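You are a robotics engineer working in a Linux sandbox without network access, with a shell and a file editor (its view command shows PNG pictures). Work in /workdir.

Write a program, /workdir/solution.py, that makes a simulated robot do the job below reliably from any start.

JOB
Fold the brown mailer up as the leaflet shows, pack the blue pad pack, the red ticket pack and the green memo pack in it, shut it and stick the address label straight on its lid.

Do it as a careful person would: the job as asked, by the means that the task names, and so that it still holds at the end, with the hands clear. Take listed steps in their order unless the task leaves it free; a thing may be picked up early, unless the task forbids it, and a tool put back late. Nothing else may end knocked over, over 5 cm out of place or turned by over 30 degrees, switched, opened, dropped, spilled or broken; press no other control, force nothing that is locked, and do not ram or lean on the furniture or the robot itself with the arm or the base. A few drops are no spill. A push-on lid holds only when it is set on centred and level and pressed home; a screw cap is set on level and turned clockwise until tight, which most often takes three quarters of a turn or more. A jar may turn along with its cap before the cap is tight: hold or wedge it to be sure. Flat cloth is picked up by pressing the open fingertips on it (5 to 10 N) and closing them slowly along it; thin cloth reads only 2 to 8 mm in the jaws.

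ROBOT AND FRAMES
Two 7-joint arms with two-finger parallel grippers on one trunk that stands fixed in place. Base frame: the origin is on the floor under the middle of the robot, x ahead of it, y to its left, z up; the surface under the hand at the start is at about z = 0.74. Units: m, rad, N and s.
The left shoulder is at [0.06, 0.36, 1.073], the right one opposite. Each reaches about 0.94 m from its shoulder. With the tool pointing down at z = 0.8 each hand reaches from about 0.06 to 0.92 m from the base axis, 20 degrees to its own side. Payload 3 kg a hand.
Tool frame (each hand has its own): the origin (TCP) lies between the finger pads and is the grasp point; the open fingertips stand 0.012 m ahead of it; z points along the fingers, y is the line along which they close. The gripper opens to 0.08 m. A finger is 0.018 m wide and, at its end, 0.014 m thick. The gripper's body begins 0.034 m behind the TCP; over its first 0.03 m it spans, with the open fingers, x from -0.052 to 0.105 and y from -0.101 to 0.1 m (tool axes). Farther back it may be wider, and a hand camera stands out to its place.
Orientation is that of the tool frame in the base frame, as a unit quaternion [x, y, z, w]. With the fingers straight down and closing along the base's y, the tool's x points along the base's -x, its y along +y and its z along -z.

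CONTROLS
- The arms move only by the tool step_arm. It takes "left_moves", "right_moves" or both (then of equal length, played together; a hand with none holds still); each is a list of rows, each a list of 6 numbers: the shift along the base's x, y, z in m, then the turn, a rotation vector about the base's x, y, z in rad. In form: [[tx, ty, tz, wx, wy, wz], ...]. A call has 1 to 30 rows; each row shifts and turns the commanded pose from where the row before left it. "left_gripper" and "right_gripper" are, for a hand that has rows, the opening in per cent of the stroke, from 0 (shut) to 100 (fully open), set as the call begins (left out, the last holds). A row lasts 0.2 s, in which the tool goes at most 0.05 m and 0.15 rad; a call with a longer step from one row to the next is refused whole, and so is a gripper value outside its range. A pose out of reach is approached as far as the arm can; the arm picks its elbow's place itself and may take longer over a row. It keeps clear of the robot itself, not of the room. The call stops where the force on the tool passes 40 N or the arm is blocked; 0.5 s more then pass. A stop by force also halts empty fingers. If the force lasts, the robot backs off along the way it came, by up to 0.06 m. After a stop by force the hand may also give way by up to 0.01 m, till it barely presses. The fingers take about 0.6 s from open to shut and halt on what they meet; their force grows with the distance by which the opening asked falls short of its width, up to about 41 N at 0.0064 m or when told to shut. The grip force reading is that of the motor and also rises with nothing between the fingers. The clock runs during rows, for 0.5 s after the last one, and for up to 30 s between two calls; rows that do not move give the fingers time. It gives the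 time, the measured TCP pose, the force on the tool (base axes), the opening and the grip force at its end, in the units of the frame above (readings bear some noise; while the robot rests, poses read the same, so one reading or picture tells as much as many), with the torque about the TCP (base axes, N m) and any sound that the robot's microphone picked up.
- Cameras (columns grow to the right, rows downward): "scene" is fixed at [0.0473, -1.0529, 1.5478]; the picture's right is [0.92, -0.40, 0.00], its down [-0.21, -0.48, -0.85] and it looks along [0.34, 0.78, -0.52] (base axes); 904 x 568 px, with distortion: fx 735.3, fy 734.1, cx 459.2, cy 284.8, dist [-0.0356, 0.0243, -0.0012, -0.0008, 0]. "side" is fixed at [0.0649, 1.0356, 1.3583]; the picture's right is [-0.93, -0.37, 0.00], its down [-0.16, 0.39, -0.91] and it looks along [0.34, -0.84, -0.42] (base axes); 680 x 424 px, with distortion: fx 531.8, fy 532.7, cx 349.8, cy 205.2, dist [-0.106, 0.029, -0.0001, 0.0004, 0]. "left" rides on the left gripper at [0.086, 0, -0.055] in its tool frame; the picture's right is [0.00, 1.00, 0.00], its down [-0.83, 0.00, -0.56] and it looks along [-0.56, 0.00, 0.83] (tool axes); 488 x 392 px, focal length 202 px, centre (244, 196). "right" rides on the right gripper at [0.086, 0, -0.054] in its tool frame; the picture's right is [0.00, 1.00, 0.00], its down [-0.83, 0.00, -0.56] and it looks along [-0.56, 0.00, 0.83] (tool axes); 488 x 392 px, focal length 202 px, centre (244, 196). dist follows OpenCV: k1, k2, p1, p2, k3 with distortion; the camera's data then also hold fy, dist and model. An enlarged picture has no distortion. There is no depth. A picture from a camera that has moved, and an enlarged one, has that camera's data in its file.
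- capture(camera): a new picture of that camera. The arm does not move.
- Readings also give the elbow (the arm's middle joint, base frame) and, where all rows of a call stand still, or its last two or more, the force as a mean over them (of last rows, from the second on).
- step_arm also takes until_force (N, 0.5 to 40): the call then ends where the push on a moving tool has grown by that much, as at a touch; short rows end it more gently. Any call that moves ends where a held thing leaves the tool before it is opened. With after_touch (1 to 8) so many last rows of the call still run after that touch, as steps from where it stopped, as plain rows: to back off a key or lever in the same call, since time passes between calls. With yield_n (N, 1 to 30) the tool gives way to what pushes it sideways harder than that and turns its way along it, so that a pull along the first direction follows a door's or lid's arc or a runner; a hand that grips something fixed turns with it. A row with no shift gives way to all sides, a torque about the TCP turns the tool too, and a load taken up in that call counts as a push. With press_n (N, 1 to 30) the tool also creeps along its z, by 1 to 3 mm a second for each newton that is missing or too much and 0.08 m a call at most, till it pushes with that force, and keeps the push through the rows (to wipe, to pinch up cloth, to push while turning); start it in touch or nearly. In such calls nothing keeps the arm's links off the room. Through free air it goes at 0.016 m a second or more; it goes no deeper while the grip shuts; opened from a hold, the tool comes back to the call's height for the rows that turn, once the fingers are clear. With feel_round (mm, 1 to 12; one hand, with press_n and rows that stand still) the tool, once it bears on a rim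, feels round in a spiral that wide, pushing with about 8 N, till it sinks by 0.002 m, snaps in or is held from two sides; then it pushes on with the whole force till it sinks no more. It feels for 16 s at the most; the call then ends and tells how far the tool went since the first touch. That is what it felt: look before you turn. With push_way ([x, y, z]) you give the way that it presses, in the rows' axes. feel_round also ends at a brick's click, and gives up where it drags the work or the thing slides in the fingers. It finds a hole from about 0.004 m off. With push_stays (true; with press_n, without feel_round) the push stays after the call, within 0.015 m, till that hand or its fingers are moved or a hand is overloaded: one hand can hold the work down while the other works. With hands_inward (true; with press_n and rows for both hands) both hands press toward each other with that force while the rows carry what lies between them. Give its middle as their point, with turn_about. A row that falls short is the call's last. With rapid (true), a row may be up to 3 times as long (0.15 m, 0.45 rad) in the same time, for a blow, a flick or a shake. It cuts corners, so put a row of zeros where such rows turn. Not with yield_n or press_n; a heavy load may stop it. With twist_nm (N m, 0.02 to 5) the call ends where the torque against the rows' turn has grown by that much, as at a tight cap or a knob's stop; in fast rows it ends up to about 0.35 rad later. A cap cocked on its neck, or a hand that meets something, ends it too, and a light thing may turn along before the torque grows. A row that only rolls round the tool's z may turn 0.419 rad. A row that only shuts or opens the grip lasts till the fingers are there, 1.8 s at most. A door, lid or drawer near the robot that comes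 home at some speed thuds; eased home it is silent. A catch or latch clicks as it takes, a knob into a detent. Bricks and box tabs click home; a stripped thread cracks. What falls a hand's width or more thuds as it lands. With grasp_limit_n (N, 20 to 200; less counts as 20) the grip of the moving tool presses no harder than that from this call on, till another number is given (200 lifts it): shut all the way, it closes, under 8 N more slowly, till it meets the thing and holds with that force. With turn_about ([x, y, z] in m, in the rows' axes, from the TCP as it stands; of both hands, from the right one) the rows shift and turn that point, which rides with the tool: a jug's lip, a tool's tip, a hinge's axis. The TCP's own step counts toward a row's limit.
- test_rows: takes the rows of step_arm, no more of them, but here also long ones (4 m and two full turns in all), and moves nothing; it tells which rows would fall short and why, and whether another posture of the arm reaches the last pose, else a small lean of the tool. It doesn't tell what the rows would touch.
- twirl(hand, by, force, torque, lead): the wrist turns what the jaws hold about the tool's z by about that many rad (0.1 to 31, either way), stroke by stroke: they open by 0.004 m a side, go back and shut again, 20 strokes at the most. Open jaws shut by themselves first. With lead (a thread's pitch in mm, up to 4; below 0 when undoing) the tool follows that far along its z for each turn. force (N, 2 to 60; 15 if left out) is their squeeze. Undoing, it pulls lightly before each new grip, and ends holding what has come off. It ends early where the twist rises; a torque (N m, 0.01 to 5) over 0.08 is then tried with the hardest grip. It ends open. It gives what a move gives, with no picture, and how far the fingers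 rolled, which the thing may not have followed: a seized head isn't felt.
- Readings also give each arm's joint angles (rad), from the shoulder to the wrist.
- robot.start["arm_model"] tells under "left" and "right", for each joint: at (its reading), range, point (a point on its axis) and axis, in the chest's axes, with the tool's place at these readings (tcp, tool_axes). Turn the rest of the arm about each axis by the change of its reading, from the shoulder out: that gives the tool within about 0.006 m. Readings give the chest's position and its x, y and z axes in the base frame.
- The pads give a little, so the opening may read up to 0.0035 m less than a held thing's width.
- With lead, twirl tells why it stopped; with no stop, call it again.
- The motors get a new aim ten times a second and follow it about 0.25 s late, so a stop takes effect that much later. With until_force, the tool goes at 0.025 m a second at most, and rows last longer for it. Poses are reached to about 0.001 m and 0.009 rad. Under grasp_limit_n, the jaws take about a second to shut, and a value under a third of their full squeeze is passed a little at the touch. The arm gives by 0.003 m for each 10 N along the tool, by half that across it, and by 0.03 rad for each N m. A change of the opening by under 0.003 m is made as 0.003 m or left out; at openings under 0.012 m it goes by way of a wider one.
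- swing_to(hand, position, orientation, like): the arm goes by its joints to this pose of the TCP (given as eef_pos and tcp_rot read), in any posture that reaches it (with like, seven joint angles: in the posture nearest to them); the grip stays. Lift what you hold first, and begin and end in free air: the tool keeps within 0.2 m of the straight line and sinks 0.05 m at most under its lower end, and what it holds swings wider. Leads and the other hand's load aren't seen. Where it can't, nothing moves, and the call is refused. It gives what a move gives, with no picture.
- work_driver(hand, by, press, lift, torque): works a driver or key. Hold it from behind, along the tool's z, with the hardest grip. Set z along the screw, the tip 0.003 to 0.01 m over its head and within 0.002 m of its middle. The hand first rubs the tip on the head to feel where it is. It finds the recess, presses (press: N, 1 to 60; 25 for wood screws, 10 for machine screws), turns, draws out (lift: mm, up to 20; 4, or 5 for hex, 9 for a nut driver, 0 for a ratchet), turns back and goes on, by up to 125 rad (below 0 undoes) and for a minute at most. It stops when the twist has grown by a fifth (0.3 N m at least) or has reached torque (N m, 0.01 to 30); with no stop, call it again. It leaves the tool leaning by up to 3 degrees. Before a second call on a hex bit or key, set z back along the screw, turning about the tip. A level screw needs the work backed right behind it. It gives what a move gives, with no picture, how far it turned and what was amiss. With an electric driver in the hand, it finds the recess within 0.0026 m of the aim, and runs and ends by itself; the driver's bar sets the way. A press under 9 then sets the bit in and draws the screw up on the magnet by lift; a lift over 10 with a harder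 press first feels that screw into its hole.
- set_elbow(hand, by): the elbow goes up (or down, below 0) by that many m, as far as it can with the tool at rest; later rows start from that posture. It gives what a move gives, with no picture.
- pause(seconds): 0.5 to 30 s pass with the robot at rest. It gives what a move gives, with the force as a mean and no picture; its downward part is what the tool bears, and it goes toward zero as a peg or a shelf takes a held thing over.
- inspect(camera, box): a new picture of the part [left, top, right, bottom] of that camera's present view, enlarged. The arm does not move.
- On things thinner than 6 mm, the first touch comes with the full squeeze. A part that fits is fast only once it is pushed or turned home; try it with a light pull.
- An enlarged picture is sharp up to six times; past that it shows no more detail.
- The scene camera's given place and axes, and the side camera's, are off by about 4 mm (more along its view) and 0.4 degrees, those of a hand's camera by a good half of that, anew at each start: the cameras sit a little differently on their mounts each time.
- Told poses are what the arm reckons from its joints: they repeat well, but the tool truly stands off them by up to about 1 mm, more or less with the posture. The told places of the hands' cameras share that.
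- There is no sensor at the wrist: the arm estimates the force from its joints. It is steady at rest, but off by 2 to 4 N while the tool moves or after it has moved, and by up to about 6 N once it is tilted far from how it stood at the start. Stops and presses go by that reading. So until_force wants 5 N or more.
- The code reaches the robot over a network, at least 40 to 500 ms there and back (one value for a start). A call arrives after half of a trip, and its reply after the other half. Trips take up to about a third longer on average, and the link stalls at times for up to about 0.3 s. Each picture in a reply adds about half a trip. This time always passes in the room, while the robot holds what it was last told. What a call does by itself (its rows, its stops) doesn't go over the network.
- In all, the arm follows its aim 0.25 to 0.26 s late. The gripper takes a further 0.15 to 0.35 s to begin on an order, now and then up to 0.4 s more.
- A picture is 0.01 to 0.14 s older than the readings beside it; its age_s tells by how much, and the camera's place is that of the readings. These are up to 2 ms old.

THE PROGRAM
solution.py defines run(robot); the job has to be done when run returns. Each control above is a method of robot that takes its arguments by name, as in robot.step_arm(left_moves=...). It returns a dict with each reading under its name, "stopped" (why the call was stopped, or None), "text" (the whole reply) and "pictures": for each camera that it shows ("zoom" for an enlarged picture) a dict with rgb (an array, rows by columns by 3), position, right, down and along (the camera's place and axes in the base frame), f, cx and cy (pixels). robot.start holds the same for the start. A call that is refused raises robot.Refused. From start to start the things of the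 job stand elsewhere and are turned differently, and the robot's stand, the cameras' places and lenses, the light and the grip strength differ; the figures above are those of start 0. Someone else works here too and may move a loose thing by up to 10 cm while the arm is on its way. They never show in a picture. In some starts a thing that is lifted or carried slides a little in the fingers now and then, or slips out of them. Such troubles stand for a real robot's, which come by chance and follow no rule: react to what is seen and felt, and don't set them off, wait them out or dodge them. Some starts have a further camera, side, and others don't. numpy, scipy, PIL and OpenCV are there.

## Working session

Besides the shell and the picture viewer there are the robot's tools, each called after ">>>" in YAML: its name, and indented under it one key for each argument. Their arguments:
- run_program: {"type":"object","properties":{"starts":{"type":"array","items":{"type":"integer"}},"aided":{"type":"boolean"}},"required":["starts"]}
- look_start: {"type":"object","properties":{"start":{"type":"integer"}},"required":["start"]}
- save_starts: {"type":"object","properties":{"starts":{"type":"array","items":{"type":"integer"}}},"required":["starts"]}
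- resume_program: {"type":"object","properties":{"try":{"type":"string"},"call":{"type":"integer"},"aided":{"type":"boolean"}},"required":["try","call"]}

Start 0 reads:
time_s: 0.0
left_eef_pos: [0.5883, 0.2221, 1.0303]
left_tcp_rot: [0.0, 1.0, 0.0, 0.0]
left_force: [0.0, 0.0, 0.0]
left_ft_torque: [0.0, 0.0, 0.0]
left_gripper_width: 0.0801
left_grasp_force: 0.1
left_joint angles: [0.155, 0.038, 0.101, 2.133, -0.005, 0.972, 0.258]
left_elbow: [0.1521, 0.3369, 1.3859]
right_eef_pos: [0.5052, -0.2173, 1.0285]
right_tcp_rot: [0.0, 1.0, 0.0, 0.0]
right_force: [0.0, 0.0, 0.0]
right_ft_torque: [0.0, 0.0, 0.0]
right_gripper_width: 0.0801
right_grasp_force: 0.0
right_joint angles: [0.216, -0.188, 0.091, 2.398, 0.021, 0.93, 0.295]
right_elbow: [0.08, -0.3479, 1.3989]
chest position: [0.0, -0.0, 1.0731]
chest axes: [[1.0, 0.0, 0.0], [0.0, 1.0, 0.0], [0.0, 0.0, 1.0]]
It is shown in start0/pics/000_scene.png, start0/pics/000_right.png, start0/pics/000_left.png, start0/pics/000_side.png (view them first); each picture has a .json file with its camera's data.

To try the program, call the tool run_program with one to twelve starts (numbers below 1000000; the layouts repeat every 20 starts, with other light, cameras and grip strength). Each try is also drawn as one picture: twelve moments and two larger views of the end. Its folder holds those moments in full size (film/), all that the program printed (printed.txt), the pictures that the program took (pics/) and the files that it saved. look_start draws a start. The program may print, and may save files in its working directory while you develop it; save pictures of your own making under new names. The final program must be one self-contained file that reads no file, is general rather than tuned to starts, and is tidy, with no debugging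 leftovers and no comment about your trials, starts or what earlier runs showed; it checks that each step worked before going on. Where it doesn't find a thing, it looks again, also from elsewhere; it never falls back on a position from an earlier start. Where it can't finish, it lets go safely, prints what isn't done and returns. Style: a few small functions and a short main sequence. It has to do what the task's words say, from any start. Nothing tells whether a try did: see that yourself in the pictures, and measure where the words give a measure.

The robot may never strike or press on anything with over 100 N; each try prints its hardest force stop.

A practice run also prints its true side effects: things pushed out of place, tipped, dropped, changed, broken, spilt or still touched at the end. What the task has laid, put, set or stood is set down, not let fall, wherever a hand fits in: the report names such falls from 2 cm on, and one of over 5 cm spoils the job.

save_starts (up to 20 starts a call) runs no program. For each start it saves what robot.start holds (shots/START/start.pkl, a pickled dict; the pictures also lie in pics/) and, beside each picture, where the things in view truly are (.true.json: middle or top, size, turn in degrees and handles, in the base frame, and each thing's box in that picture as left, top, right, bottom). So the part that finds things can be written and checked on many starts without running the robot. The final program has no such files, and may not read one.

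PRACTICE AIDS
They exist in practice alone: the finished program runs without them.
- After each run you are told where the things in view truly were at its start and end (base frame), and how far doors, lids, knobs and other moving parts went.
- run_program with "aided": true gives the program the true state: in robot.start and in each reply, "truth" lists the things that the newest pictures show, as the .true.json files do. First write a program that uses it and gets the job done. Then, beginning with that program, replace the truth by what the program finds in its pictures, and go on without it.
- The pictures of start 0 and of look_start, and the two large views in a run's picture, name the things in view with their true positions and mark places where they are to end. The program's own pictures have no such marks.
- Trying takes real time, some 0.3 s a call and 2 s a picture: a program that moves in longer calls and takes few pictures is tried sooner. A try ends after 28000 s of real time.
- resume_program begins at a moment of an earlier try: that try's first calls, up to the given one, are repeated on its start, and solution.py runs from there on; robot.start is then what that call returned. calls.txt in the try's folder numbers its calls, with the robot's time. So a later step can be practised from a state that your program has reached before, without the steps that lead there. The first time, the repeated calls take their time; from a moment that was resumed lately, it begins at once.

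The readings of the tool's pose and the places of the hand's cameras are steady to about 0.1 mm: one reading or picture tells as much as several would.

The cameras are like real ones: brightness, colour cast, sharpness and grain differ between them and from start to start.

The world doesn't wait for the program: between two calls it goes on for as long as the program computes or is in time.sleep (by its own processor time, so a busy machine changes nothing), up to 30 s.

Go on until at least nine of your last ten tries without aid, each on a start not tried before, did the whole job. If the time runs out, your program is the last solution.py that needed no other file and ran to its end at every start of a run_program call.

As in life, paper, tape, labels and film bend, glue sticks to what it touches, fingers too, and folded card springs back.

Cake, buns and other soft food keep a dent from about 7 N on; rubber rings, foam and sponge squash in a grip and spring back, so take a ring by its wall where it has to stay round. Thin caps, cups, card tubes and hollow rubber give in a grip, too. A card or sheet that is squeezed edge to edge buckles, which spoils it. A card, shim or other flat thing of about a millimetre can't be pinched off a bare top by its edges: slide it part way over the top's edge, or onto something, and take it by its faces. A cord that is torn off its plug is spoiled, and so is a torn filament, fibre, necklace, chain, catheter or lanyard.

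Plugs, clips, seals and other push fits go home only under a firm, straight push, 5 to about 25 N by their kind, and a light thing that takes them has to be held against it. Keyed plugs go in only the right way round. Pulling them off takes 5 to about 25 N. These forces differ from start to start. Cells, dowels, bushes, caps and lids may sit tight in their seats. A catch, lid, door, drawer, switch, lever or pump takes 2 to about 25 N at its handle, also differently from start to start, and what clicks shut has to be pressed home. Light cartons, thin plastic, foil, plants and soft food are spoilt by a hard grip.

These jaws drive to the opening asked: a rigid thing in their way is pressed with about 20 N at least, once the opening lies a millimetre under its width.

```bash
cd /workdir; ls -laR . | head -60; cat start0/pics/*.json; nproc; free -g; python3 -V
```

```text
.:
total 16
drwxr-xr-x  4 agent agent 4096 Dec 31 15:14 .
drwxr-xr-x 22 root  root  4096 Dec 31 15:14 ..
drwxr-xr-x  2 agent agent 4096 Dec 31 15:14 pics
drwxr-xr-x  3 agent agent 4096 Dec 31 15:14 start0

./pics:
total 8
drwxr-xr-x 2 agent agent 4096 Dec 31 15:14 .
drwxr-xr-x 4 agent agent 4096 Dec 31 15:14 ..

./start0:
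total 12
drwxr-xr-x 3 agent agent 4096 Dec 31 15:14 .
drwxr-xr-x 4 agent agent 4096 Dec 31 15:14 ..
drwxr-xr-x 2 agent agent 4096 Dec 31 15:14 pics

./start0/pics:
total 1628
drwxr-xr-x 2 agent agent   4096 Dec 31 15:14 .
drwxr-xr-x 3 agent agent   4096 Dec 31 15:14 ..
-rw-r--r-- 1 agent agent    193 Jan  1  1970 000_left.json
-rw-r--r-- 1 agent agent 213005 Jan  1  1970 000_left.png
-rw-r--r-- 1 agent agent    195 Jan  1  1970 000_right.json
-rw-r--r-- 1 agent agent 278881 Jan  1  1970 000_right.png
-rw-r--r-- 1 agent agent    278 Jan  1  1970 000_scene.json
-rw-r--r-- 1 agent agent 744911 Jan  1  1970 000_scene.png
-rw-r--r-- 1 agent agent    274 Jan  1  1970 000_side.json
-rw-r--r-- 1 agent agent 396506 Jan  1  1970 000_side.png
{"position": [0.5015, 0.2216, 1.0849], "right": [-0.0004, 1.0, 0.0002], "down": [0.8272, 0.0003, 0.562], "along": [0.562, 0.0005, -0.8272], "f": 202.4, "cx": 244.0, "cy": 196.0, "age_s": 0.032}{"position": [0.4191, -0.2172, 1.0825], "right": [0.0003, 1.0, -0.0006], "down": [0.827, 0.0001, 0.5624], "along": [0.5624, -0.0006, -0.827], "f": 202.4, "cx": 244.0, "cy": 196.0, "age_s": 0.037}{"position": [0.0473, -1.0529, 1.5478], "right": [0.9176, -0.3976, 0.0], "down": [-0.2064, -0.4763, -0.8547], "along": [0.3398, 0.7843, -0.5191], "f": 735.3, "cx": 459.2, "cy": 284.8, "fy": 734.1, "dist": [-0.0356, 0.0243, -0.0012, -0.0008, 0], "model": "radial", "age_s": 0.09}{"position": [0.0649, 1.0356, 1.3583], "right": [-0.9271, -0.3749, 0.0], "down": [-0.1569, 0.388, -0.9082], "along": [0.3405, -0.842, -0.4185], "f": 531.8, "cx": 349.8, "cy": 205.2, "fy": 532.7, "dist": [-0.106, 0.029, -0.0001, 0.0004, 0], "model": "radial", "age_s": 0.113}2
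               total        used        free      shared  buff/cache   available
Mem:               3           0           3           0           0           3
Swap:              0           0           0
Python 3.13.15
```

View /workdir/start0/pics/000_scene.png

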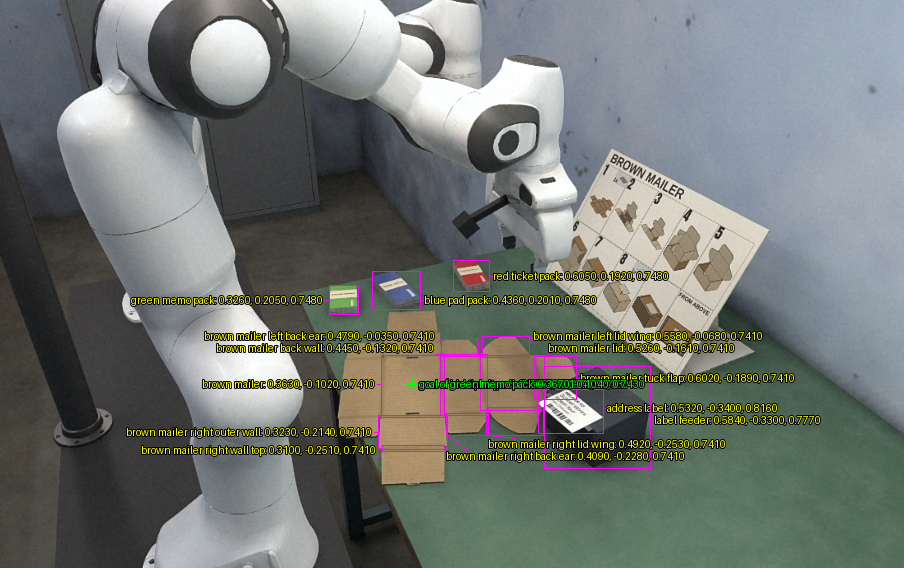

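View /workdir/start0/pics/000_right.png

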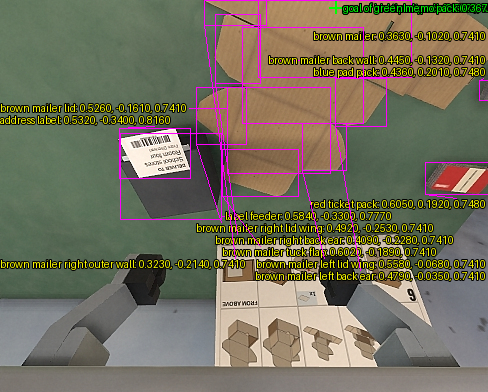

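View /workdir/start0/pics/000_left.png

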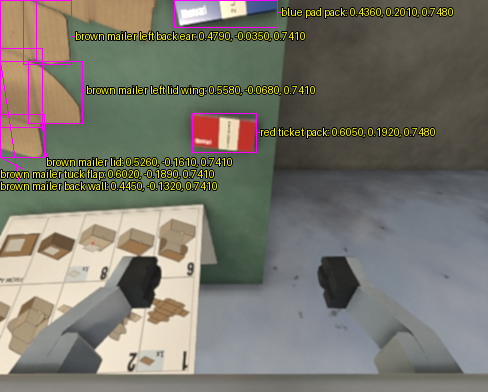

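View /workdir/start0/pics/000_side.png

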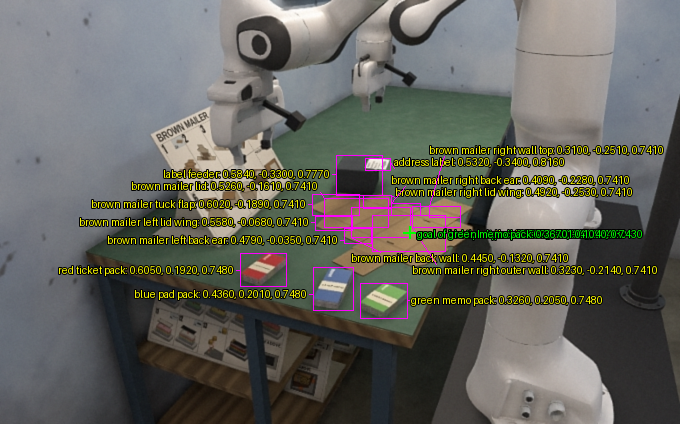

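>>> save_starts:
  starts: [0,1,2,3,4,5,6,7,8,9,10,11,12,13,14,15,16,17,18,19]

```text
shots/0: start.pkl, pics/000_scene.true.json, pics/000_right.true.json, pics/000_left.true.json, pics/000_side.true.json
shots/1: start.pkl, pics/000_scene.true.json, pics/000_right.true.json, pics/000_left.true.json, pics/000_side.true.json
shots/2: start.pkl, pics/000_scene.true.json, pics/000_right.true.json, pics/000_left.true.json, pics/000_side.true.json
shots/3: start.pkl, pics/000_scene.true.json, pics/000_right.true.json, pics/000_left.true.json, pics/000_side.true.json
shots/4: start.pkl, pics/000_scene.true.json, pics/000_right.true.json, pics/000_left.true.json, pics/000_side.true.json
shots/5: start.pkl, pics/000_scene.true.json, pics/000_right.true.json, pics/000_left.true.json, pics/000_side.true.json
shots/6: start.pkl, pics/000_scene.true.json, pics/000_right.true.json, pics/000_left.true.json, pics/000_side.true.json
shots/7: start.pkl, pics/000_scene.true.json, pics/000_right.true.json, pics/000_left.true.json, pics/000_side.true.json
shots/8: start.pkl, pics/000_scene.true.json, pics/000_right.true.json, pics/000_left.true.json, pics/000_side.true.json
shots/9: start.pkl, pics/000_scene.true.json, pics/000_right.true.json, pics/000_left.true.json, pics/000_side.true.json
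shots/10: start.pkl, pics/000_scene.true.json, pics/000_right.true.json, pics/000_left.true.json, pics/000_side.true.json
shots/11: start.pkl, pics/000_scene.true.json, pics/000_right.true.json, pics/000_left.true.json, pics/000_side.true.json
shots/12: start.pkl, pics/000_scene.true.json, pics/000_right.true.json, pics/000_left.true.json, pics/000_side.true.json
shots/13: start.pkl, pics/000_scene.true.json, pics/000_right.true.json, pics/000_left.true.json, pics/000_side.true.json
shots/14: start.pkl, pics/000_scene.true.json, pics/000_right.true.json, pics/000_left.true.json, pics/000_side.true.json
shots/15: start.pkl, pics/000_scene.true.json, pics/000_right.true.json, pics/000_left.true.json, pics/000_side.true.json
shots/16: start.pkl, pics/000_scene.true.json, pics/000_right.true.json, pics/000_left.true.json, pics/000_side.true.json
shots/17: start.pkl, pics/000_scene.true.json, pics/000_right.true.json, pics/000_left.true.json, pics/000_side.true.json
shots/18: start.pkl, pics/000_scene.true.json, pics/000_right.true.json, pics/000_left.true.json, pics/000_side.true.json
shots/19: start.pkl, pics/000_scene.true.json, pics/000_right.true.json, pics/000_left.true.json, pics/000_side.true.json
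```

```bash
cd /workdir; ls -R shots | head -40; cat shots/0/pics/*scene*.true.json; python3 -c "
import pickle
s=pickle.load(open('shots/0/start.pkl','rb'))
for k,v in s.items():
    if k!='pictures': print(k,v)
for k,v in s['pictures'].items(): print(k,{a:(b if a!='rgb' else b.shape) for a,b in v.items()})
"; pip list 2>/dev/null
```

```text
shots:
0
1
10
11
12
13
14
15
16
17
18
19
2
3
4
5
6
7
8
9

shots/0:
pics
start.pkl

shots/0/pics:
000_left.json
000_left.png
000_left.true.json
000_right.json
000_right.png
000_right.true.json
000_scene.json
000_scene.png
000_scene.true.json
000_side.json
000_side.png
000_side.true.json

{"time_s": 0.0, "things": [{"name": "brown mailer", "centre": [0.363, -0.102, 0.741], "size": [0.166, 0.103, 0.003], "yaw": -110.0, "tilt": 0, "foot_top_z": [0.74, 0.743], "box": [381, 355, 444, 417]}, {"name": "blue pad pack", "centre": [0.436, 0.201, 0.748], "size": [0.12, 0.052, 0.016], "yaw": 97.0, "tilt": 0, "foot_top_z": [0.74, 0.756], "box": [372, 271, 420, 309]}, {"name": "brown mailer inside", "top": [0.367, -0.104, 0.743], "size": [0.122, 0.076], "yaw": -110.0}, {"name": "red ticket pack", "centre": [0.605, 0.192, 0.748], "size": [0.1, 0.05, 0.016], "yaw": 84.0, "tilt": 0, "foot_top_z": [0.74, 0.756], "box": [453, 260, 489, 291]}, {"name": "green memo pack", "centre": [0.326, 0.205, 0.748], "size": [0.085, 0.055, 0.016], "yaw": 75.0, "tilt": 0, "foot_top_z": [0.74, 0.756], "box": [329, 285, 358, 314]}, {"name": "address label", "centre": [0.532, -0.34, 0.816], "size": [0.08, 0.06, 0.0], "yaw": -80.0, "tilt": 0, "foot_top_z": [0.815, 0.816], "box": [538, 389, 603, 433]}, {"name": "label feeder", "centre": [0.584, -0.33, 0.777], "size": [0.12, 0.118, 0.075], "yaw": -80.0, "tilt": 0, "foot_top_z": [0.74, 0.815], "box": [544, 366, 650, 468]},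 {"name": "brown mailer right lid wing", "centre": [0.492, -0.253, 0.741], "handles": [[0.491, -0.282, 0.741]], "moves": "turns", "axis": [-0.94, 0.34, 0.0], "pivot": [0.5, -0.228, 0.741], "now": 0.0, "shut_open": [90.0, 0.0], "box": [488, 407, 543, 435]}, {"name": "brown mailer lid", "centre": [0.526, -0.161, 0.741], "moves": "turns", "axis": [-0.34, -0.94, 0.0], "pivot": [0.479, -0.144, 0.741], "now": -0.0, "shut_open": [90.0, 0.0], "box": [480, 355, 544, 410]}, {"name": "brown mailer right back ear", "centre": [0.409, -0.228, 0.741], "handles": [[0.4, -0.242, 0.741]], "moves": "turns", "axis": [-0.94, 0.34, 0.0], "pivot": [0.419, -0.207, 0.741], "now": 0.0, "shut_open": [90.0, 0.0], "box": [446, 413, 486, 435]}, {"name": "brown mailer tuck flap", "centre": [0.602, -0.189, 0.741], "handles": [[0.625, -0.197, 0.741]], "moves": "turns", "axis": [-0.34, -0.94, 0.0], "pivot": [0.572, -0.178, 0.741], "now": -0.0, "shut_open": [90.0, 0.0], "box": [534, 356, 576, 399]}, {"name": "brown mailer back wall", "centre": [0.445, -0.132, 0.741], "moves": "turns", "axis": [-0.34, -0.94, 0.0], "pivot": [0.412, -0.12, 0.741], "now": -0.0, "shut_open": [90.0, 0.0], "box": [440, 354, 487, 415]}, {"name": "brown mailer left lid wing", "centre": [0.558, -0.068, 0.741], "handles": [[0.576, -0.045, 0.741]], "moves": "turns", "axis": [0.94, -0.34, 0.0], "pivot": [0.549, -0.093, 0.741], "now": 0.0, "shut_open": [90.0, 0.0], "box": [482, 336, 529, 357]}, {"name": "brown mailer right outer wall", "centre": [0.323, -0.214, 0.741], "moves": "turns", "axis": [-0.94, 0.34, 0.0], "pivot": [0.335, -0.181, 0.741], "now": -0.0, "shut_open": [90.0, 0.0], "box": [378, 415, 447, 449]}, {"name": "brown mailer left back ear", "centre": [0.479, -0.035, 0.741], "handles": [[0.481, -0.018, 0.741]], "moves": "turns",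 "axis": [0.94, -0.34, 0.0], "pivot": [0.473, -0.057, 0.741], "now": 0.0, "shut_open": [90.0, 0.0], "box": [441, 339, 478, 356]}, {"name": "brown mailer right wall top", "centre": [0.31, -0.251, 0.741], "moves": "turns", "axis": [-0.94, 0.34, 0.0], "pivot": [0.311, -0.247, 0.741], "now": -0.0, "shut_open": [90.0, 0.0], "box": [382, 445, 444, 451]}]}stopped None
text time_s: 0.0
left_eef_pos: [0.5883, 0.2221, 1.0303]
left_tcp_rot: [0.0, 1.0, 0.0, 0.0]
left_force: [0.0, 0.0, 0.0]
left_ft_torque: [0.0, 0.0, 0.0]
left_gripper_width: 0.0801
left_grasp_force: 0.1
left_joint angles: [0.155, 0.038, 0.101, 2.133, -0.005, 0.972, 0.258]
left_elbow: [0.1521, 0.3369, 1.3859]
right_eef_pos: [0.5052, -0.2173, 1.0285]
right_tcp_rot: [0.0, 1.0, 0.0, 0.0]
right_force: [0.0, 0.0, 0.0]
right_ft_torque: [0.0, 0.0, 0.0]
right_gripper_width: 0.0801
right_grasp_force: 0.0
right_joint angles: [0.216, -0.188, 0.091, 2.398, 0.021, 0.93, 0.295]
right_elbow: [0.08, -0.3479, 1.3989]
chest position: [0.0, -0.0, 1.0731]
chest axes: [[1.0, 0.0, 0.0], [0.0, 1.0, 0.0], [0.0, 0.0, 1.0]]
time_s 0.0
left_eef_pos [0.5883, 0.2221, 1.0303]
left_tcp_rot [0.0, 1.0, 0.0, 0.0]
left_force [0.0, 0.0, 0.0]
left_ft_torque [0.0, 0.0, 0.0]
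left_gripper_width 0.0801
left_grasp_force 0.1
left_joint angles [0.155, 0.038, 0.101, 2.133, -0.005, 0.972, 0.258]
left_elbow [0.1521, 0.3369, 1.3859]
right_eef_pos [0.5052, -0.2173, 1.0285]
right_tcp_rot [0.0, 1.0, 0.0, 0.0]
right_force [0.0, 0.0, 0.0]
right_ft_torque [0.0, 0.0, 0.0]
right_gripper_width 0.0801
right_grasp_force 0.0
right_joint angles [0.216, -0.188, 0.091, 2.398, 0.021, 0.93, 0.295]
right_elbow [0.08, -0.3479, 1.3989]
chest position [0.0, -0.0, 1.0731]
chest axes [[1.0, 0.0, 0.0], [0.0, 1.0, 0.0], [0.0, 0.0, 1.0]]
arm_model {'left': {'at': [0.15481, 0.03805, 0.10123, 2.13244, -0.00471, 0.97162, 0.25918], 'range': [[-2.86234, 2.86234], [-1.72788, 1.72788], [-2.86234, 2.86234], [0.10472, 3.03687], [-2.86234, 2.86234], [-0.57596, 3.12414], [-3.64774, 2.07694]], 'point': [[0.06, 0.36, 0.0], [0.06, 0.36, 0.0], [0.0719, 0.3581, 0.3158], [0.1516, 0.3373, 0.3126], [0.5032, 0.2447, 0.1641], [0.5032, 0.2447, 0.1641], [0.5883, 0.2222, 0.0571]], 'axis': [[0.0, 0.0, -1.0], [0.1541, 0.9881, 0.0], [-0.0376, 0.0059, -0.9993], [0.2531, 0.9674, -0.0038], [-0.7982, 0.2111, 0.5642], [0.2557, 0.9668, 0.0], [0.0003, -0.0001, 1.0]], 'slides': [False, False, False, False, False, False, False], 'tcp': [0.5883, 0.2222, -0.0429], 'tool_axes': [[-1.0, -0.0005, 0.0003], [-0.0005, 1.0, 0.0001], [-0.0003, 0.0001, -1.0]]}, 'right': {'at': [0.21694, -0.1878, 0.09128, 2.39843, 0.02059, 0.93044, 0.29444], 'range': [[-2.86234, 2.86234], [-1.72788, 1.72788], [-2.86234, 2.86234], [0.10472, 3.03687], [-2.86234, 2.86234], [-0.57596, 3.12414], [-3.64774, 2.07694]], 'point': [[0.06, -0.36, 0.0], [0.06, -0.36, 0.0], [0.0024, -0.3727, 0.3104], [0.0796, -0.348, 0.3258], [0.4209, -0.2428, 0.1624], [0.4209, -0.2428, 0.1624], [0.5051, -0.2174, 0.0554]], 'axis': [[0.0, 0.0, 1.0], [-0.2152, 0.9766, 0.0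], [-0.1823, -0.0402, 0.9824], [-0.3018, 0.9532, -0.017], [0.7673, 0.2323, -0.5977], [-0.2901, 0.957, -0.0005], [-0.0001, -0.0006, -1.0]], 'slides': [False, False, False, False, False, False, False], 'tcp': [0.5051, -0.2174, -0.0446], 'tool_axes': [[-1.0, 0.0002, 0.0001], [0.0002, 1.0, -0.0006], [-0.0001, -0.0006, -1.0]]}}
scene {'position': array([ 0.0473, -1.0529,  1.5478]), 'right': array([ 0.9176, -0.3976,  0.    ]), 'down': array([-0.2064, -0.4763, -0.8547]), 'along': array([ 0.3398,  0.7843, -0.5191]), 'f': 735.3, 'cx': 459.2, 'cy': 284.8, 'fy': 734.1, 'dist': array([-0.0356,  0.0243, -0.0012, -0.0008,  0.    ]), 'model': 'radial', 'age_s': 0.09, 'rgb': (568, 904, 3)}
right {'position': array([ 0.4191, -0.2172,  1.0825]), 'right': array([ 3.e-04,  1.e+00, -6.e-04]), 'down': array([8.270e-01, 1.000e-04, 5.624e-01]), 'along': array([ 5.624e-01, -6.000e-04, -8.270e-01]), 'f': 202.4, 'cx': 244.0, 'cy': 196.0, 'age_s': 0.037, 'rgb': (392, 488, 3)}
left {'position': array([0.5015, 0.2216, 1.0849]), 'right': array([-4.e-04,  1.e+00,  2.e-04]), 'down': array([8.272e-01, 3.000e-04, 5.620e-01]), 'along': array([ 5.620e-01,  5.000e-04, -8.272e-01]), 'f': 202.4, 'cx': 244.0, 'cy': 196.0, 'age_s': 0.032, 'rgb': (392, 488, 3)}
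side {'position': array([0.0649, 1.0356, 1.3583]), 'right': array([-0.9271, -0.3749,  0.    ]), 'down': array([-0.1569,  0.388 , -0.9082]), 'along': array([ 0.3405, -0.842 , -0.4185]), 'f': 531.8, 'cx': 349.8, 'cy': 205.2, 'fy': 532.7, 'dist': array([-1.06e-01,  2.90e-02, -1.00e-04,  4.00e-04,  0.00e+00]), 'model': 'radial', 'age_s': 0.113, 'rgb': (424, 680, 3)}
```

```bash
cd /workdir; python3 -c "
import cv2,numpy as np
for k in range(2):
  ims=[cv2.imread(f'shots/{i}/pics/000_scene.png') for i in range(k*10,k*10+10)]
  print([i.shape for i in ims])
  ims=[cv2.resize(i,(640,402)) for i in ims]+[np.zeros((402,640,3),np.uint8)]*2
  cv2.imwrite(f'/tmp/m{k}.png',np.vstack([np.hstack(ims[j*3:j*3+3]) for j in range(4)]))
"
python3 -c "
import json,glob,pickle
for i in range(20):
    T={}
    for f in glob.glob(f'/workdir/shots/{i}/pics/*.true.json'):
        for t in json.load(open(f))['things']: T[t['name']]=t
    s=pickle.load(open(f'/workdir/shots/{i}/start.pkl','rb'))
    print(i, s['left_eef_pos'], s['right_eef_pos'], s['chest position'], s['pictures']['scene']['position'], list(s['pictures']))
    for n,t in T.items():
        if 'size' in t: print('    ',n,t.get('centre',t.get('top')),t['size'],t['yaw'])
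"; python3 -c "import numpy,scipy,cv2,PIL;print(numpy.__version__,scipy.__version__,cv2.__version__,PIL.__version__)"; python3 -c "import matplotlib"; python3 -c "import mujoco"
```

```text
[(568, 904, 3), (568, 904, 3), (568, 904, 3), (568, 904, 3), (568, 904, 3), (568, 904, 3), (568, 904, 3), (568, 904, 3), (568, 904, 3), (568, 904, 3)]
[(568, 904, 3), (568, 904, 3), (568, 904, 3), (568, 904, 3), (568, 904, 3), (568, 904, 3), (568, 904, 3), (568, 904, 3), (568, 904, 3), (568, 904, 3)]
0 [0.5883, 0.2221, 1.0303] [0.5052, -0.2173, 1.0285] [0.0, -0.0, 1.0731] [ 0.0473 -1.0529  1.5478] ['scene', 'right', 'left', 'side']
     brown mailer [0.363, -0.102, 0.741] [0.166, 0.103, 0.003] -110.0
     blue pad pack [0.436, 0.201, 0.748] [0.12, 0.052, 0.016] 97.0
     brown mailer inside [0.367, -0.104, 0.743] [0.122, 0.076] -110.0
     red ticket pack [0.605, 0.192, 0.748] [0.1, 0.05, 0.016] 84.0
     green memo pack [0.326, 0.205, 0.748] [0.085, 0.055, 0.016] 75.0
     address label [0.532, -0.34, 0.816] [0.08, 0.06, 0.0] -80.0
     label feeder [0.584, -0.33, 0.777] [0.12, 0.118, 0.075] -80.0
1 [0.5018, 0.3205, 1.0141] [0.6237, -0.1197, 1.0211] [0.0, 0.0001, 1.0731] [ 0.0438 -0.2882  1.7006] ['scene', 'right', 'left', 'side']
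     brown mailer [0.408, -0.011, 0.741] [0.166, 0.103, 0.003] -88.0
     blue pad pack [0.54, 0.322, 0.748] [0.12, 0.052, 0.016] -169.0
     brown mailer inside [0.412, -0.011, 0.743] [0.122, 0.076] -88.0
     red ticket pack [0.585, 0.219, 0.748] [0.1, 0.05, 0.016] -166.0
     green memo pack [0.34, 0.358, 0.748] [0.085, 0.055, 0.016] 65.0
     address label [0.501, -0.23, 0.816] [0.08, 0.06, 0.0] -75.0
     label feeder [0.552, -0.217, 0.777] [0.12, 0.118, 0.075] -75.0
2 [0.5841, 0.3523, 1.0017] [0.6383, -0.1782, 1.0492] [-0.0001, 0.0001, 1.0731] [ 0.0697 -0.9672  1.5387] ['scene', 'right', 'left', 'side']
     brown mailer [0.443, 0.019, 0.741] [0.166, 0.103, 0.003] -109.0
     blue pad pack [0.642, 0.255, 0.748] [0.12, 0.052, 0.016] 174.0
     brown mailer inside [0.447, 0.018, 0.743] [0.122, 0.076] -109.0
     red ticket pack [0.639, 0.142, 0.748] [0.1, 0.05, 0.016] -17.0
     green memo pack [0.401, 0.231, 0.748] [0.085, 0.055, 0.016] -96.0
     address label [0.655, -0.303, 0.816] [0.08, 0.06, 0.0] -58.0
     label feeder [0.7, -0.275, 0.777] [0.12, 0.118, 0.075] -58.0
3 [0.5959, 0.3515, 1.0654] [0.6749, -0.1134, 1.0104] [-0.0001, 0.0001, 1.073] [ 0.1873 -0.7198  1.3534] ['scene', 'right', 'left', 'side']
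     brown mailer [0.373, -0.021, 0.741] [0.166, 0.103, 0.003] -95.0
     blue pad pack [0.556, 0.289, 0.748] [0.12, 0.052, 0.016] 167.0
     brown mailer inside [0.377, -0.021, 0.743] [0.122, 0.076] -95.0
     red ticket pack [0.641, 0.172, 0.748] [0.1, 0.05, 0.016] -15.0
     green memo pack [0.341, 0.314, 0.748] [0.085, 0.055, 0.016] 158.0
     address label [0.529, -0.271, 0.816] [0.08, 0.06, 0.0] -108.0
     label feeder [0.579, -0.288, 0.777] [0.12, 0.118, 0.075] -108.0
     mailer leaflet [0.853, 0.119, 0.873] [0.42, 0.193, 0.265] -85.0
4 [0.5028, 0.2996, 1.0306] [0.5112, -0.1525, 0.9935] [0.0001, -0.0, 1.0731] [0.8353 0.5748 1.6575] ['scene', 'right', 'left', 'side']
     brown mailer [0.526, 0.002, 0.741] [0.166, 0.103, 0.003] -77.0
     blue pad pack [0.634, 0.336, 0.748] [0.12, 0.052, 0.016] -149.0
     brown mailer inside [0.529, 0.003, 0.743] [0.122, 0.076] -77.0
     red ticket pack [0.63, 0.238, 0.748] [0.1, 0.05, 0.016] 179.0
     green memo pack [0.443, 0.35, 0.748] [0.085, 0.055, 0.016] -125.0
     address label [0.632, -0.226, 0.816] [0.08, 0.06, 0.0] -82.0
     label feeder [0.685, -0.219, 0.777] [0.12, 0.118, 0.075] -82.0
5 [0.5461, 0.4297, 1.0299] [0.5366, -0.0724, 0.9759] [-0.0002, -0.0001, 1.0731] [0.145  0.7268 1.5181] ['scene', 'right', 'left', 'side']
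     brown mailer [0.409, 0.103, 0.741] [0.166, 0.103, 0.003] -94.0
     blue pad pack [0.614, 0.412, 0.748] [0.12, 0.052, 0.016] -138.0
     brown mailer inside [0.413, 0.103, 0.743] [0.122, 0.076] -94.0
     red ticket pack [0.605, 0.283, 0.748] [0.1, 0.05, 0.016] 180.0
     green memo pack [0.392, 0.375, 0.748] [0.085, 0.055, 0.016] 18.0
     address label [0.559, -0.188, 0.816] [0.08, 0.06, 0.0] -75.0
     label feeder [0.611, -0.174, 0.777] [0.12, 0.118, 0.075] -75.0
6 [0.5306, 0.4281, 1.039] [0.6187, 0.0056, 1.0235] [-0.0002, -0.0, 1.0731] [-0.0109  0.7075  1.3196] ['scene', 'right', 'left', 'side']
     brown mailer [0.402, 0.108, 0.741] [0.166, 0.103, 0.003] -102.0
     blue pad pack [0.686, 0.348, 0.748] [0.12, 0.052, 0.016] 79.0
     brown mailer inside [0.406, 0.107, 0.743] [0.122, 0.076] -102.0
     red ticket pack [0.565, 0.309, 0.748] [0.1, 0.05, 0.016] 161.0
     green memo pack [0.566, 0.422, 0.748] [0.085, 0.055, 0.016] 48.0
     address label [0.599, -0.173, 0.816] [0.08, 0.06, 0.0] -67.0
     label feeder [0.648, -0.152, 0.777] [0.12, 0.118, 0.075] -67.0
     mailer leaflet [0.861, 0.076, 0.873] [0.42, 0.193, 0.265] -85.0
7 [0.5109, 0.2093, 1.0259] [0.5578, -0.2309, 1.0528] [0.0001, 0.0002, 1.0728] [0.3922 0.9659 1.5071] ['scene', 'right', 'left', 'side']
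     brown mailer [0.492, -0.128, 0.741] [0.166, 0.103, 0.003] -91.0
     blue pad pack [0.752, 0.134, 0.748] [0.12, 0.052, 0.016] 48.0
     brown mailer inside [0.496, -0.128, 0.743] [0.122, 0.076] -91.0
     red ticket pack [0.393, 0.155, 0.748] [0.1, 0.05, 0.016] 97.0
     green memo pack [0.542, 0.174, 0.748] [0.085, 0.055, 0.016] 7.0
     address label [0.59, -0.323, 0.816] [0.08, 0.06, 0.0] -101.0
     label feeder [0.642, -0.333, 0.777] [0.12, 0.118, 0.075] -101.0
8 [0.5922, 0.3485, 1.0437] [0.6257, -0.2687, 1.0187] [0.0001, -0.0002, 1.0729] [ 0.0956 -0.6933  1.3355] ['scene', 'right', 'left', 'side']
     brown mailer [0.367, -0.053, 0.741] [0.166, 0.103, 0.003] -106.0
     blue pad pack [0.519, 0.225, 0.748] [0.12, 0.052, 0.016] -174.0
     brown mailer inside [0.371, -0.055, 0.743] [0.122, 0.076] -106.0
     red ticket pack [0.56, 0.128, 0.748] [0.1, 0.05, 0.016] -166.0
     green memo pack [0.378, 0.264, 0.748] [0.085, 0.055, 0.016] 37.0
     address label [0.484, -0.309, 0.816] [0.08, 0.06, 0.0] -92.0
     label feeder [0.537, -0.311, 0.777] [0.12, 0.118, 0.075] -92.0
     mailer leaflet [0.828, -0.098, 0.873] [0.42, 0.193, 0.265] -83.0
9 [0.4751, 0.3785, 0.9848] [0.4812, -0.0619, 1.0247] [-0.0001, 0.0, 1.0731] [ 0.3073 -0.602   1.4364] ['scene', 'right', 'left', 'side']
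     brown mailer [0.481, 0.087, 0.741] [0.166, 0.103, 0.003] -123.0
     blue pad pack [0.679, 0.35, 0.748] [0.12, 0.052, 0.016] 148.0
     brown mailer inside [0.484, 0.085, 0.743] [0.122, 0.076] -123.0
     red ticket pack [0.698, 0.238, 0.748] [0.1, 0.05, 0.016] 9.0
     green memo pack [0.413, 0.321, 0.748] [0.085, 0.055, 0.016] 123.0
     address label [0.647, -0.212, 0.816] [0.08, 0.06, 0.0] -119.0
10 [0.5451, 0.3066, 1.0191] [0.581, -0.1941, 1.069] [0.0001, -0.0, 1.0731] [0.7797 0.7244 1.4904] ['scene', 'right', 'left', 'side']
     brown mailer [0.527, -0.008, 0.741] [0.166, 0.103, 0.003] -105.0
     blue pad pack [0.729, 0.252, 0.748] [0.12, 0.052, 0.016] 151.0
     brown mailer inside [0.531, -0.009, 0.743] [0.122, 0.076] -105.0
     red ticket pack [0.733, 0.136, 0.748] [0.1, 0.05, 0.016] 30.0
     green memo pack [0.49, 0.24, 0.748] [0.085, 0.055, 0.016] 83.0
     address label [0.643, -0.294, 0.816] [0.08, 0.06, 0.0] -89.0
     label feeder [0.696, -0.293, 0.777] [0.12, 0.118, 0.075] -89.0
11 [0.507, 0.3297, 0.9816] [0.5495, -0.1177, 1.0387] [0.0, -0.0001, 1.0731] [ 0.2518 -0.9447  1.618 ] ['scene', 'right', 'left', 'side']
     brown mailer [0.502, -0.029, 0.741] [0.166, 0.103, 0.003] -108.0
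     blue pad pack [0.632, 0.302, 0.748] [0.12, 0.052, 0.016] 29.0
     brown mailer inside [0.505, -0.031, 0.743] [0.122, 0.076] -108.0
     red ticket pack [0.747, 0.2, 0.748] [0.1, 0.05, 0.016] -98.0
     green memo pack [0.419, 0.25, 0.748] [0.085, 0.055, 0.016] -121.0
     address label [0.695, -0.257, 0.816] [0.08, 0.06, 0.0] -76.0
12 [0.6091, 0.3005, 0.9872] [0.4938, -0.2145, 1.0486] [0.0, 0.0001, 1.073] [ 1.0217 -0.2732  1.5352] ['scene', 'right', 'left', 'side']
     brown mailer [0.448, -0.084, 0.741] [0.166, 0.103, 0.003] -76.0
     blue pad pack [0.603, 0.255, 0.748] [0.12, 0.052, 0.016] 28.0
     brown mailer inside [0.452, -0.083, 0.743] [0.122, 0.076] -76.0
     red ticket pack [0.622, 0.12, 0.748] [0.1, 0.05, 0.016] -177.0
     green memo pack [0.425, 0.246, 0.748] [0.085, 0.055, 0.016] 101.0
     address label [0.662, -0.277, 0.816] [0.08, 0.06, 0.0] -118.0
     label feeder [0.709, -0.302, 0.777] [0.12, 0.118, 0.075] -118.0
13 [0.6095, 0.2094, 1.0644] [0.5299, -0.2881, 1.071] [-0.0, -0.0002, 1.073] [0.0733 0.9096 1.6002] ['scene', 'right', 'left', 'side']
     brown mailer [0.482, -0.123, 0.741] [0.166, 0.103, 0.003] -90.0
     blue pad pack [0.568, 0.219, 0.748] [0.12, 0.052, 0.016] 45.0
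     brown mailer inside [0.486, -0.123, 0.743] [0.122, 0.076] -90.0
     red ticket pack [0.665, 0.099, 0.748] [0.1, 0.05, 0.016] -166.0
     green memo pack [0.38, 0.184, 0.748] [0.085, 0.055, 0.016] 84.0
     address label [0.566, -0.334, 0.816] [0.08, 0.06, 0.0] -83.0
     label feeder [0.619, -0.328, 0.777] [0.12, 0.118, 0.075] -83.0
14 [0.541, 0.4431, 0.9926] [0.5342, -0.0137, 1.0608] [0.0001, 0.0, 1.0731] [ 0.2366 -0.7472  1.7093] ['scene', 'right', 'left', 'side']
     brown mailer [0.396, 0.057, 0.741] [0.166, 0.103, 0.003] -75.0
     blue pad pack [0.641, 0.353, 0.748] [0.12, 0.052, 0.016] 23.0
     brown mailer inside [0.4, 0.058, 0.743] [0.122, 0.076] -75.0
     red ticket pack [0.596, 0.252, 0.748] [0.1, 0.05, 0.016] 165.0
     green memo pack [0.391, 0.344, 0.748] [0.085, 0.055, 0.016] 71.0
     address label [0.574, -0.165, 0.816] [0.08, 0.06, 0.0] -111.0
     label feeder [0.623, -0.184, 0.777] [0.12, 0.118, 0.075] -111.0
15 [0.6282, 0.2961, 1.0375] [0.5952, -0.2641, 1.0251] [-0.0001, -0.0002, 1.0729] [0.4251 0.9085 1.7734] ['scene', 'right', 'left', 'side']
     brown mailer [0.445, -0.061, 0.741] [0.166, 0.103, 0.003] -69.0
     blue pad pack [0.685, 0.262, 0.748] [0.12, 0.052, 0.016] -55.0
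     brown mailer inside [0.449, -0.059, 0.743] [0.122, 0.076] -69.0
     red ticket pack [0.642, 0.143, 0.748] [0.1, 0.05, 0.016] -6.0
     green memo pack [0.424, 0.239, 0.748] [0.085, 0.055, 0.016] 132.0
     address label [0.626, -0.341, 0.816] [0.08, 0.06, 0.0] -85.0
     label feeder [0.679, -0.336, 0.777] [0.12, 0.118, 0.075] -85.0
16 [0.416, 0.4249, 1.0217] [0.5823, 0.0067, 1.0606] [0.0, 0.0, 1.073] [0.5531 0.8087 1.5987] ['scene', 'right', 'left', 'side']
     brown mailer [0.479, 0.109, 0.741] [0.166, 0.103, 0.003] -118.0
     blue pad pack [0.659, 0.399, 0.748] [0.12, 0.052, 0.016] 71.0
     brown mailer inside [0.482, 0.107, 0.743] [0.122, 0.076] -118.0
     red ticket pack [0.534, 0.382, 0.748] [0.1, 0.05, 0.016] -147.0
     green memo pack [0.362, 0.4, 0.748] [0.085, 0.055, 0.016] 57.0
     address label [0.546, -0.182, 0.816] [0.08, 0.06, 0.0] -106.0
     label feeder [0.597, -0.197, 0.777] [0.12, 0.118, 0.075] -106.0
17 [0.4683, 0.2193, 1.0639] [0.6219, -0.2034, 0.9812] [-0.0, -0.0, 1.0729] [ 0.1949 -1.0411  1.5507] ['scene', 'right', 'left', 'side']
     brown mailer [0.378, -0.078, 0.741] [0.166, 0.103, 0.003] -77.0
     blue pad pack [0.481, 0.238, 0.748] [0.12, 0.052, 0.016] 97.0
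     brown mailer inside [0.382, -0.077, 0.743] [0.122, 0.076] -77.0
     red ticket pack [0.626, 0.241, 0.748] [0.1, 0.05, 0.016] -139.0
     green memo pack [0.359, 0.246, 0.748] [0.085, 0.055, 0.016] -127.0
     address label [0.51, -0.332, 0.816] [0.08, 0.06, 0.0] -68.0
     label feeder [0.559, -0.312, 0.777] [0.12, 0.118, 0.075] -68.0
     mailer leaflet [0.821, -0.083, 0.873] [0.42, 0.193, 0.265] -80.0
18 [0.4803, 0.3119, 1.0647] [0.6008, -0.1861, 1.0633] [0.0, 0.0, 1.0731] [ 0.4964 -0.7102  1.416 ] ['scene', 'right', 'left', 'side']
     brown mailer [0.395, -0.028, 0.741] [0.166, 0.103, 0.003] -95.0
     blue pad pack [0.601, 0.227, 0.748] [0.12, 0.052, 0.016] -161.0
     brown mailer inside [0.399, -0.029, 0.743] [0.122, 0.076] -95.0
     red ticket pack [0.578, 0.139, 0.748] [0.1, 0.05, 0.016] 178.0
     green memo pack [0.365, 0.236, 0.748] [0.085, 0.055, 0.016] -151.0
     address label [0.562, -0.269, 0.816] [0.08, 0.06, 0.0] -122.0
     label feeder [0.606, -0.298, 0.777] [0.12, 0.118, 0.075] -122.0
19 [0.3645, 0.3826, 1.0449] [0.5848, 0.0019, 1.0631] [0.0001, 0.0001, 1.0729] [0.3782 0.7143 1.5156] ['scene', 'right', 'left', 'side']
     brown mailer [0.503, 0.141, 0.741] [0.166, 0.103, 0.003] -106.0
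     blue pad pack [0.684, 0.288, 0.748] [0.12, 0.052, 0.016] 145.0
     brown mailer inside [0.507, 0.14, 0.743] [0.122, 0.076] -106.0
     red ticket pack [0.444, 0.41, 0.748] [0.1, 0.05, 0.016] -79.0
     green memo pack [0.631, 0.412, 0.748] [0.085, 0.055, 0.016] 97.0
     address label [0.611, -0.201, 0.816] [0.08, 0.06, 0.0] -74.0
     label feeder [0.662, -0.187, 0.777] [0.12, 0.118, 0.075] -74.0
2.3.5 1.16.1 4.12.0 12.3.0Traceback (most recent call last):
  File "<string>", line 1, in <module>
    import matplotlib
ModuleNotFoundError: No module named 'matplotlib'
```

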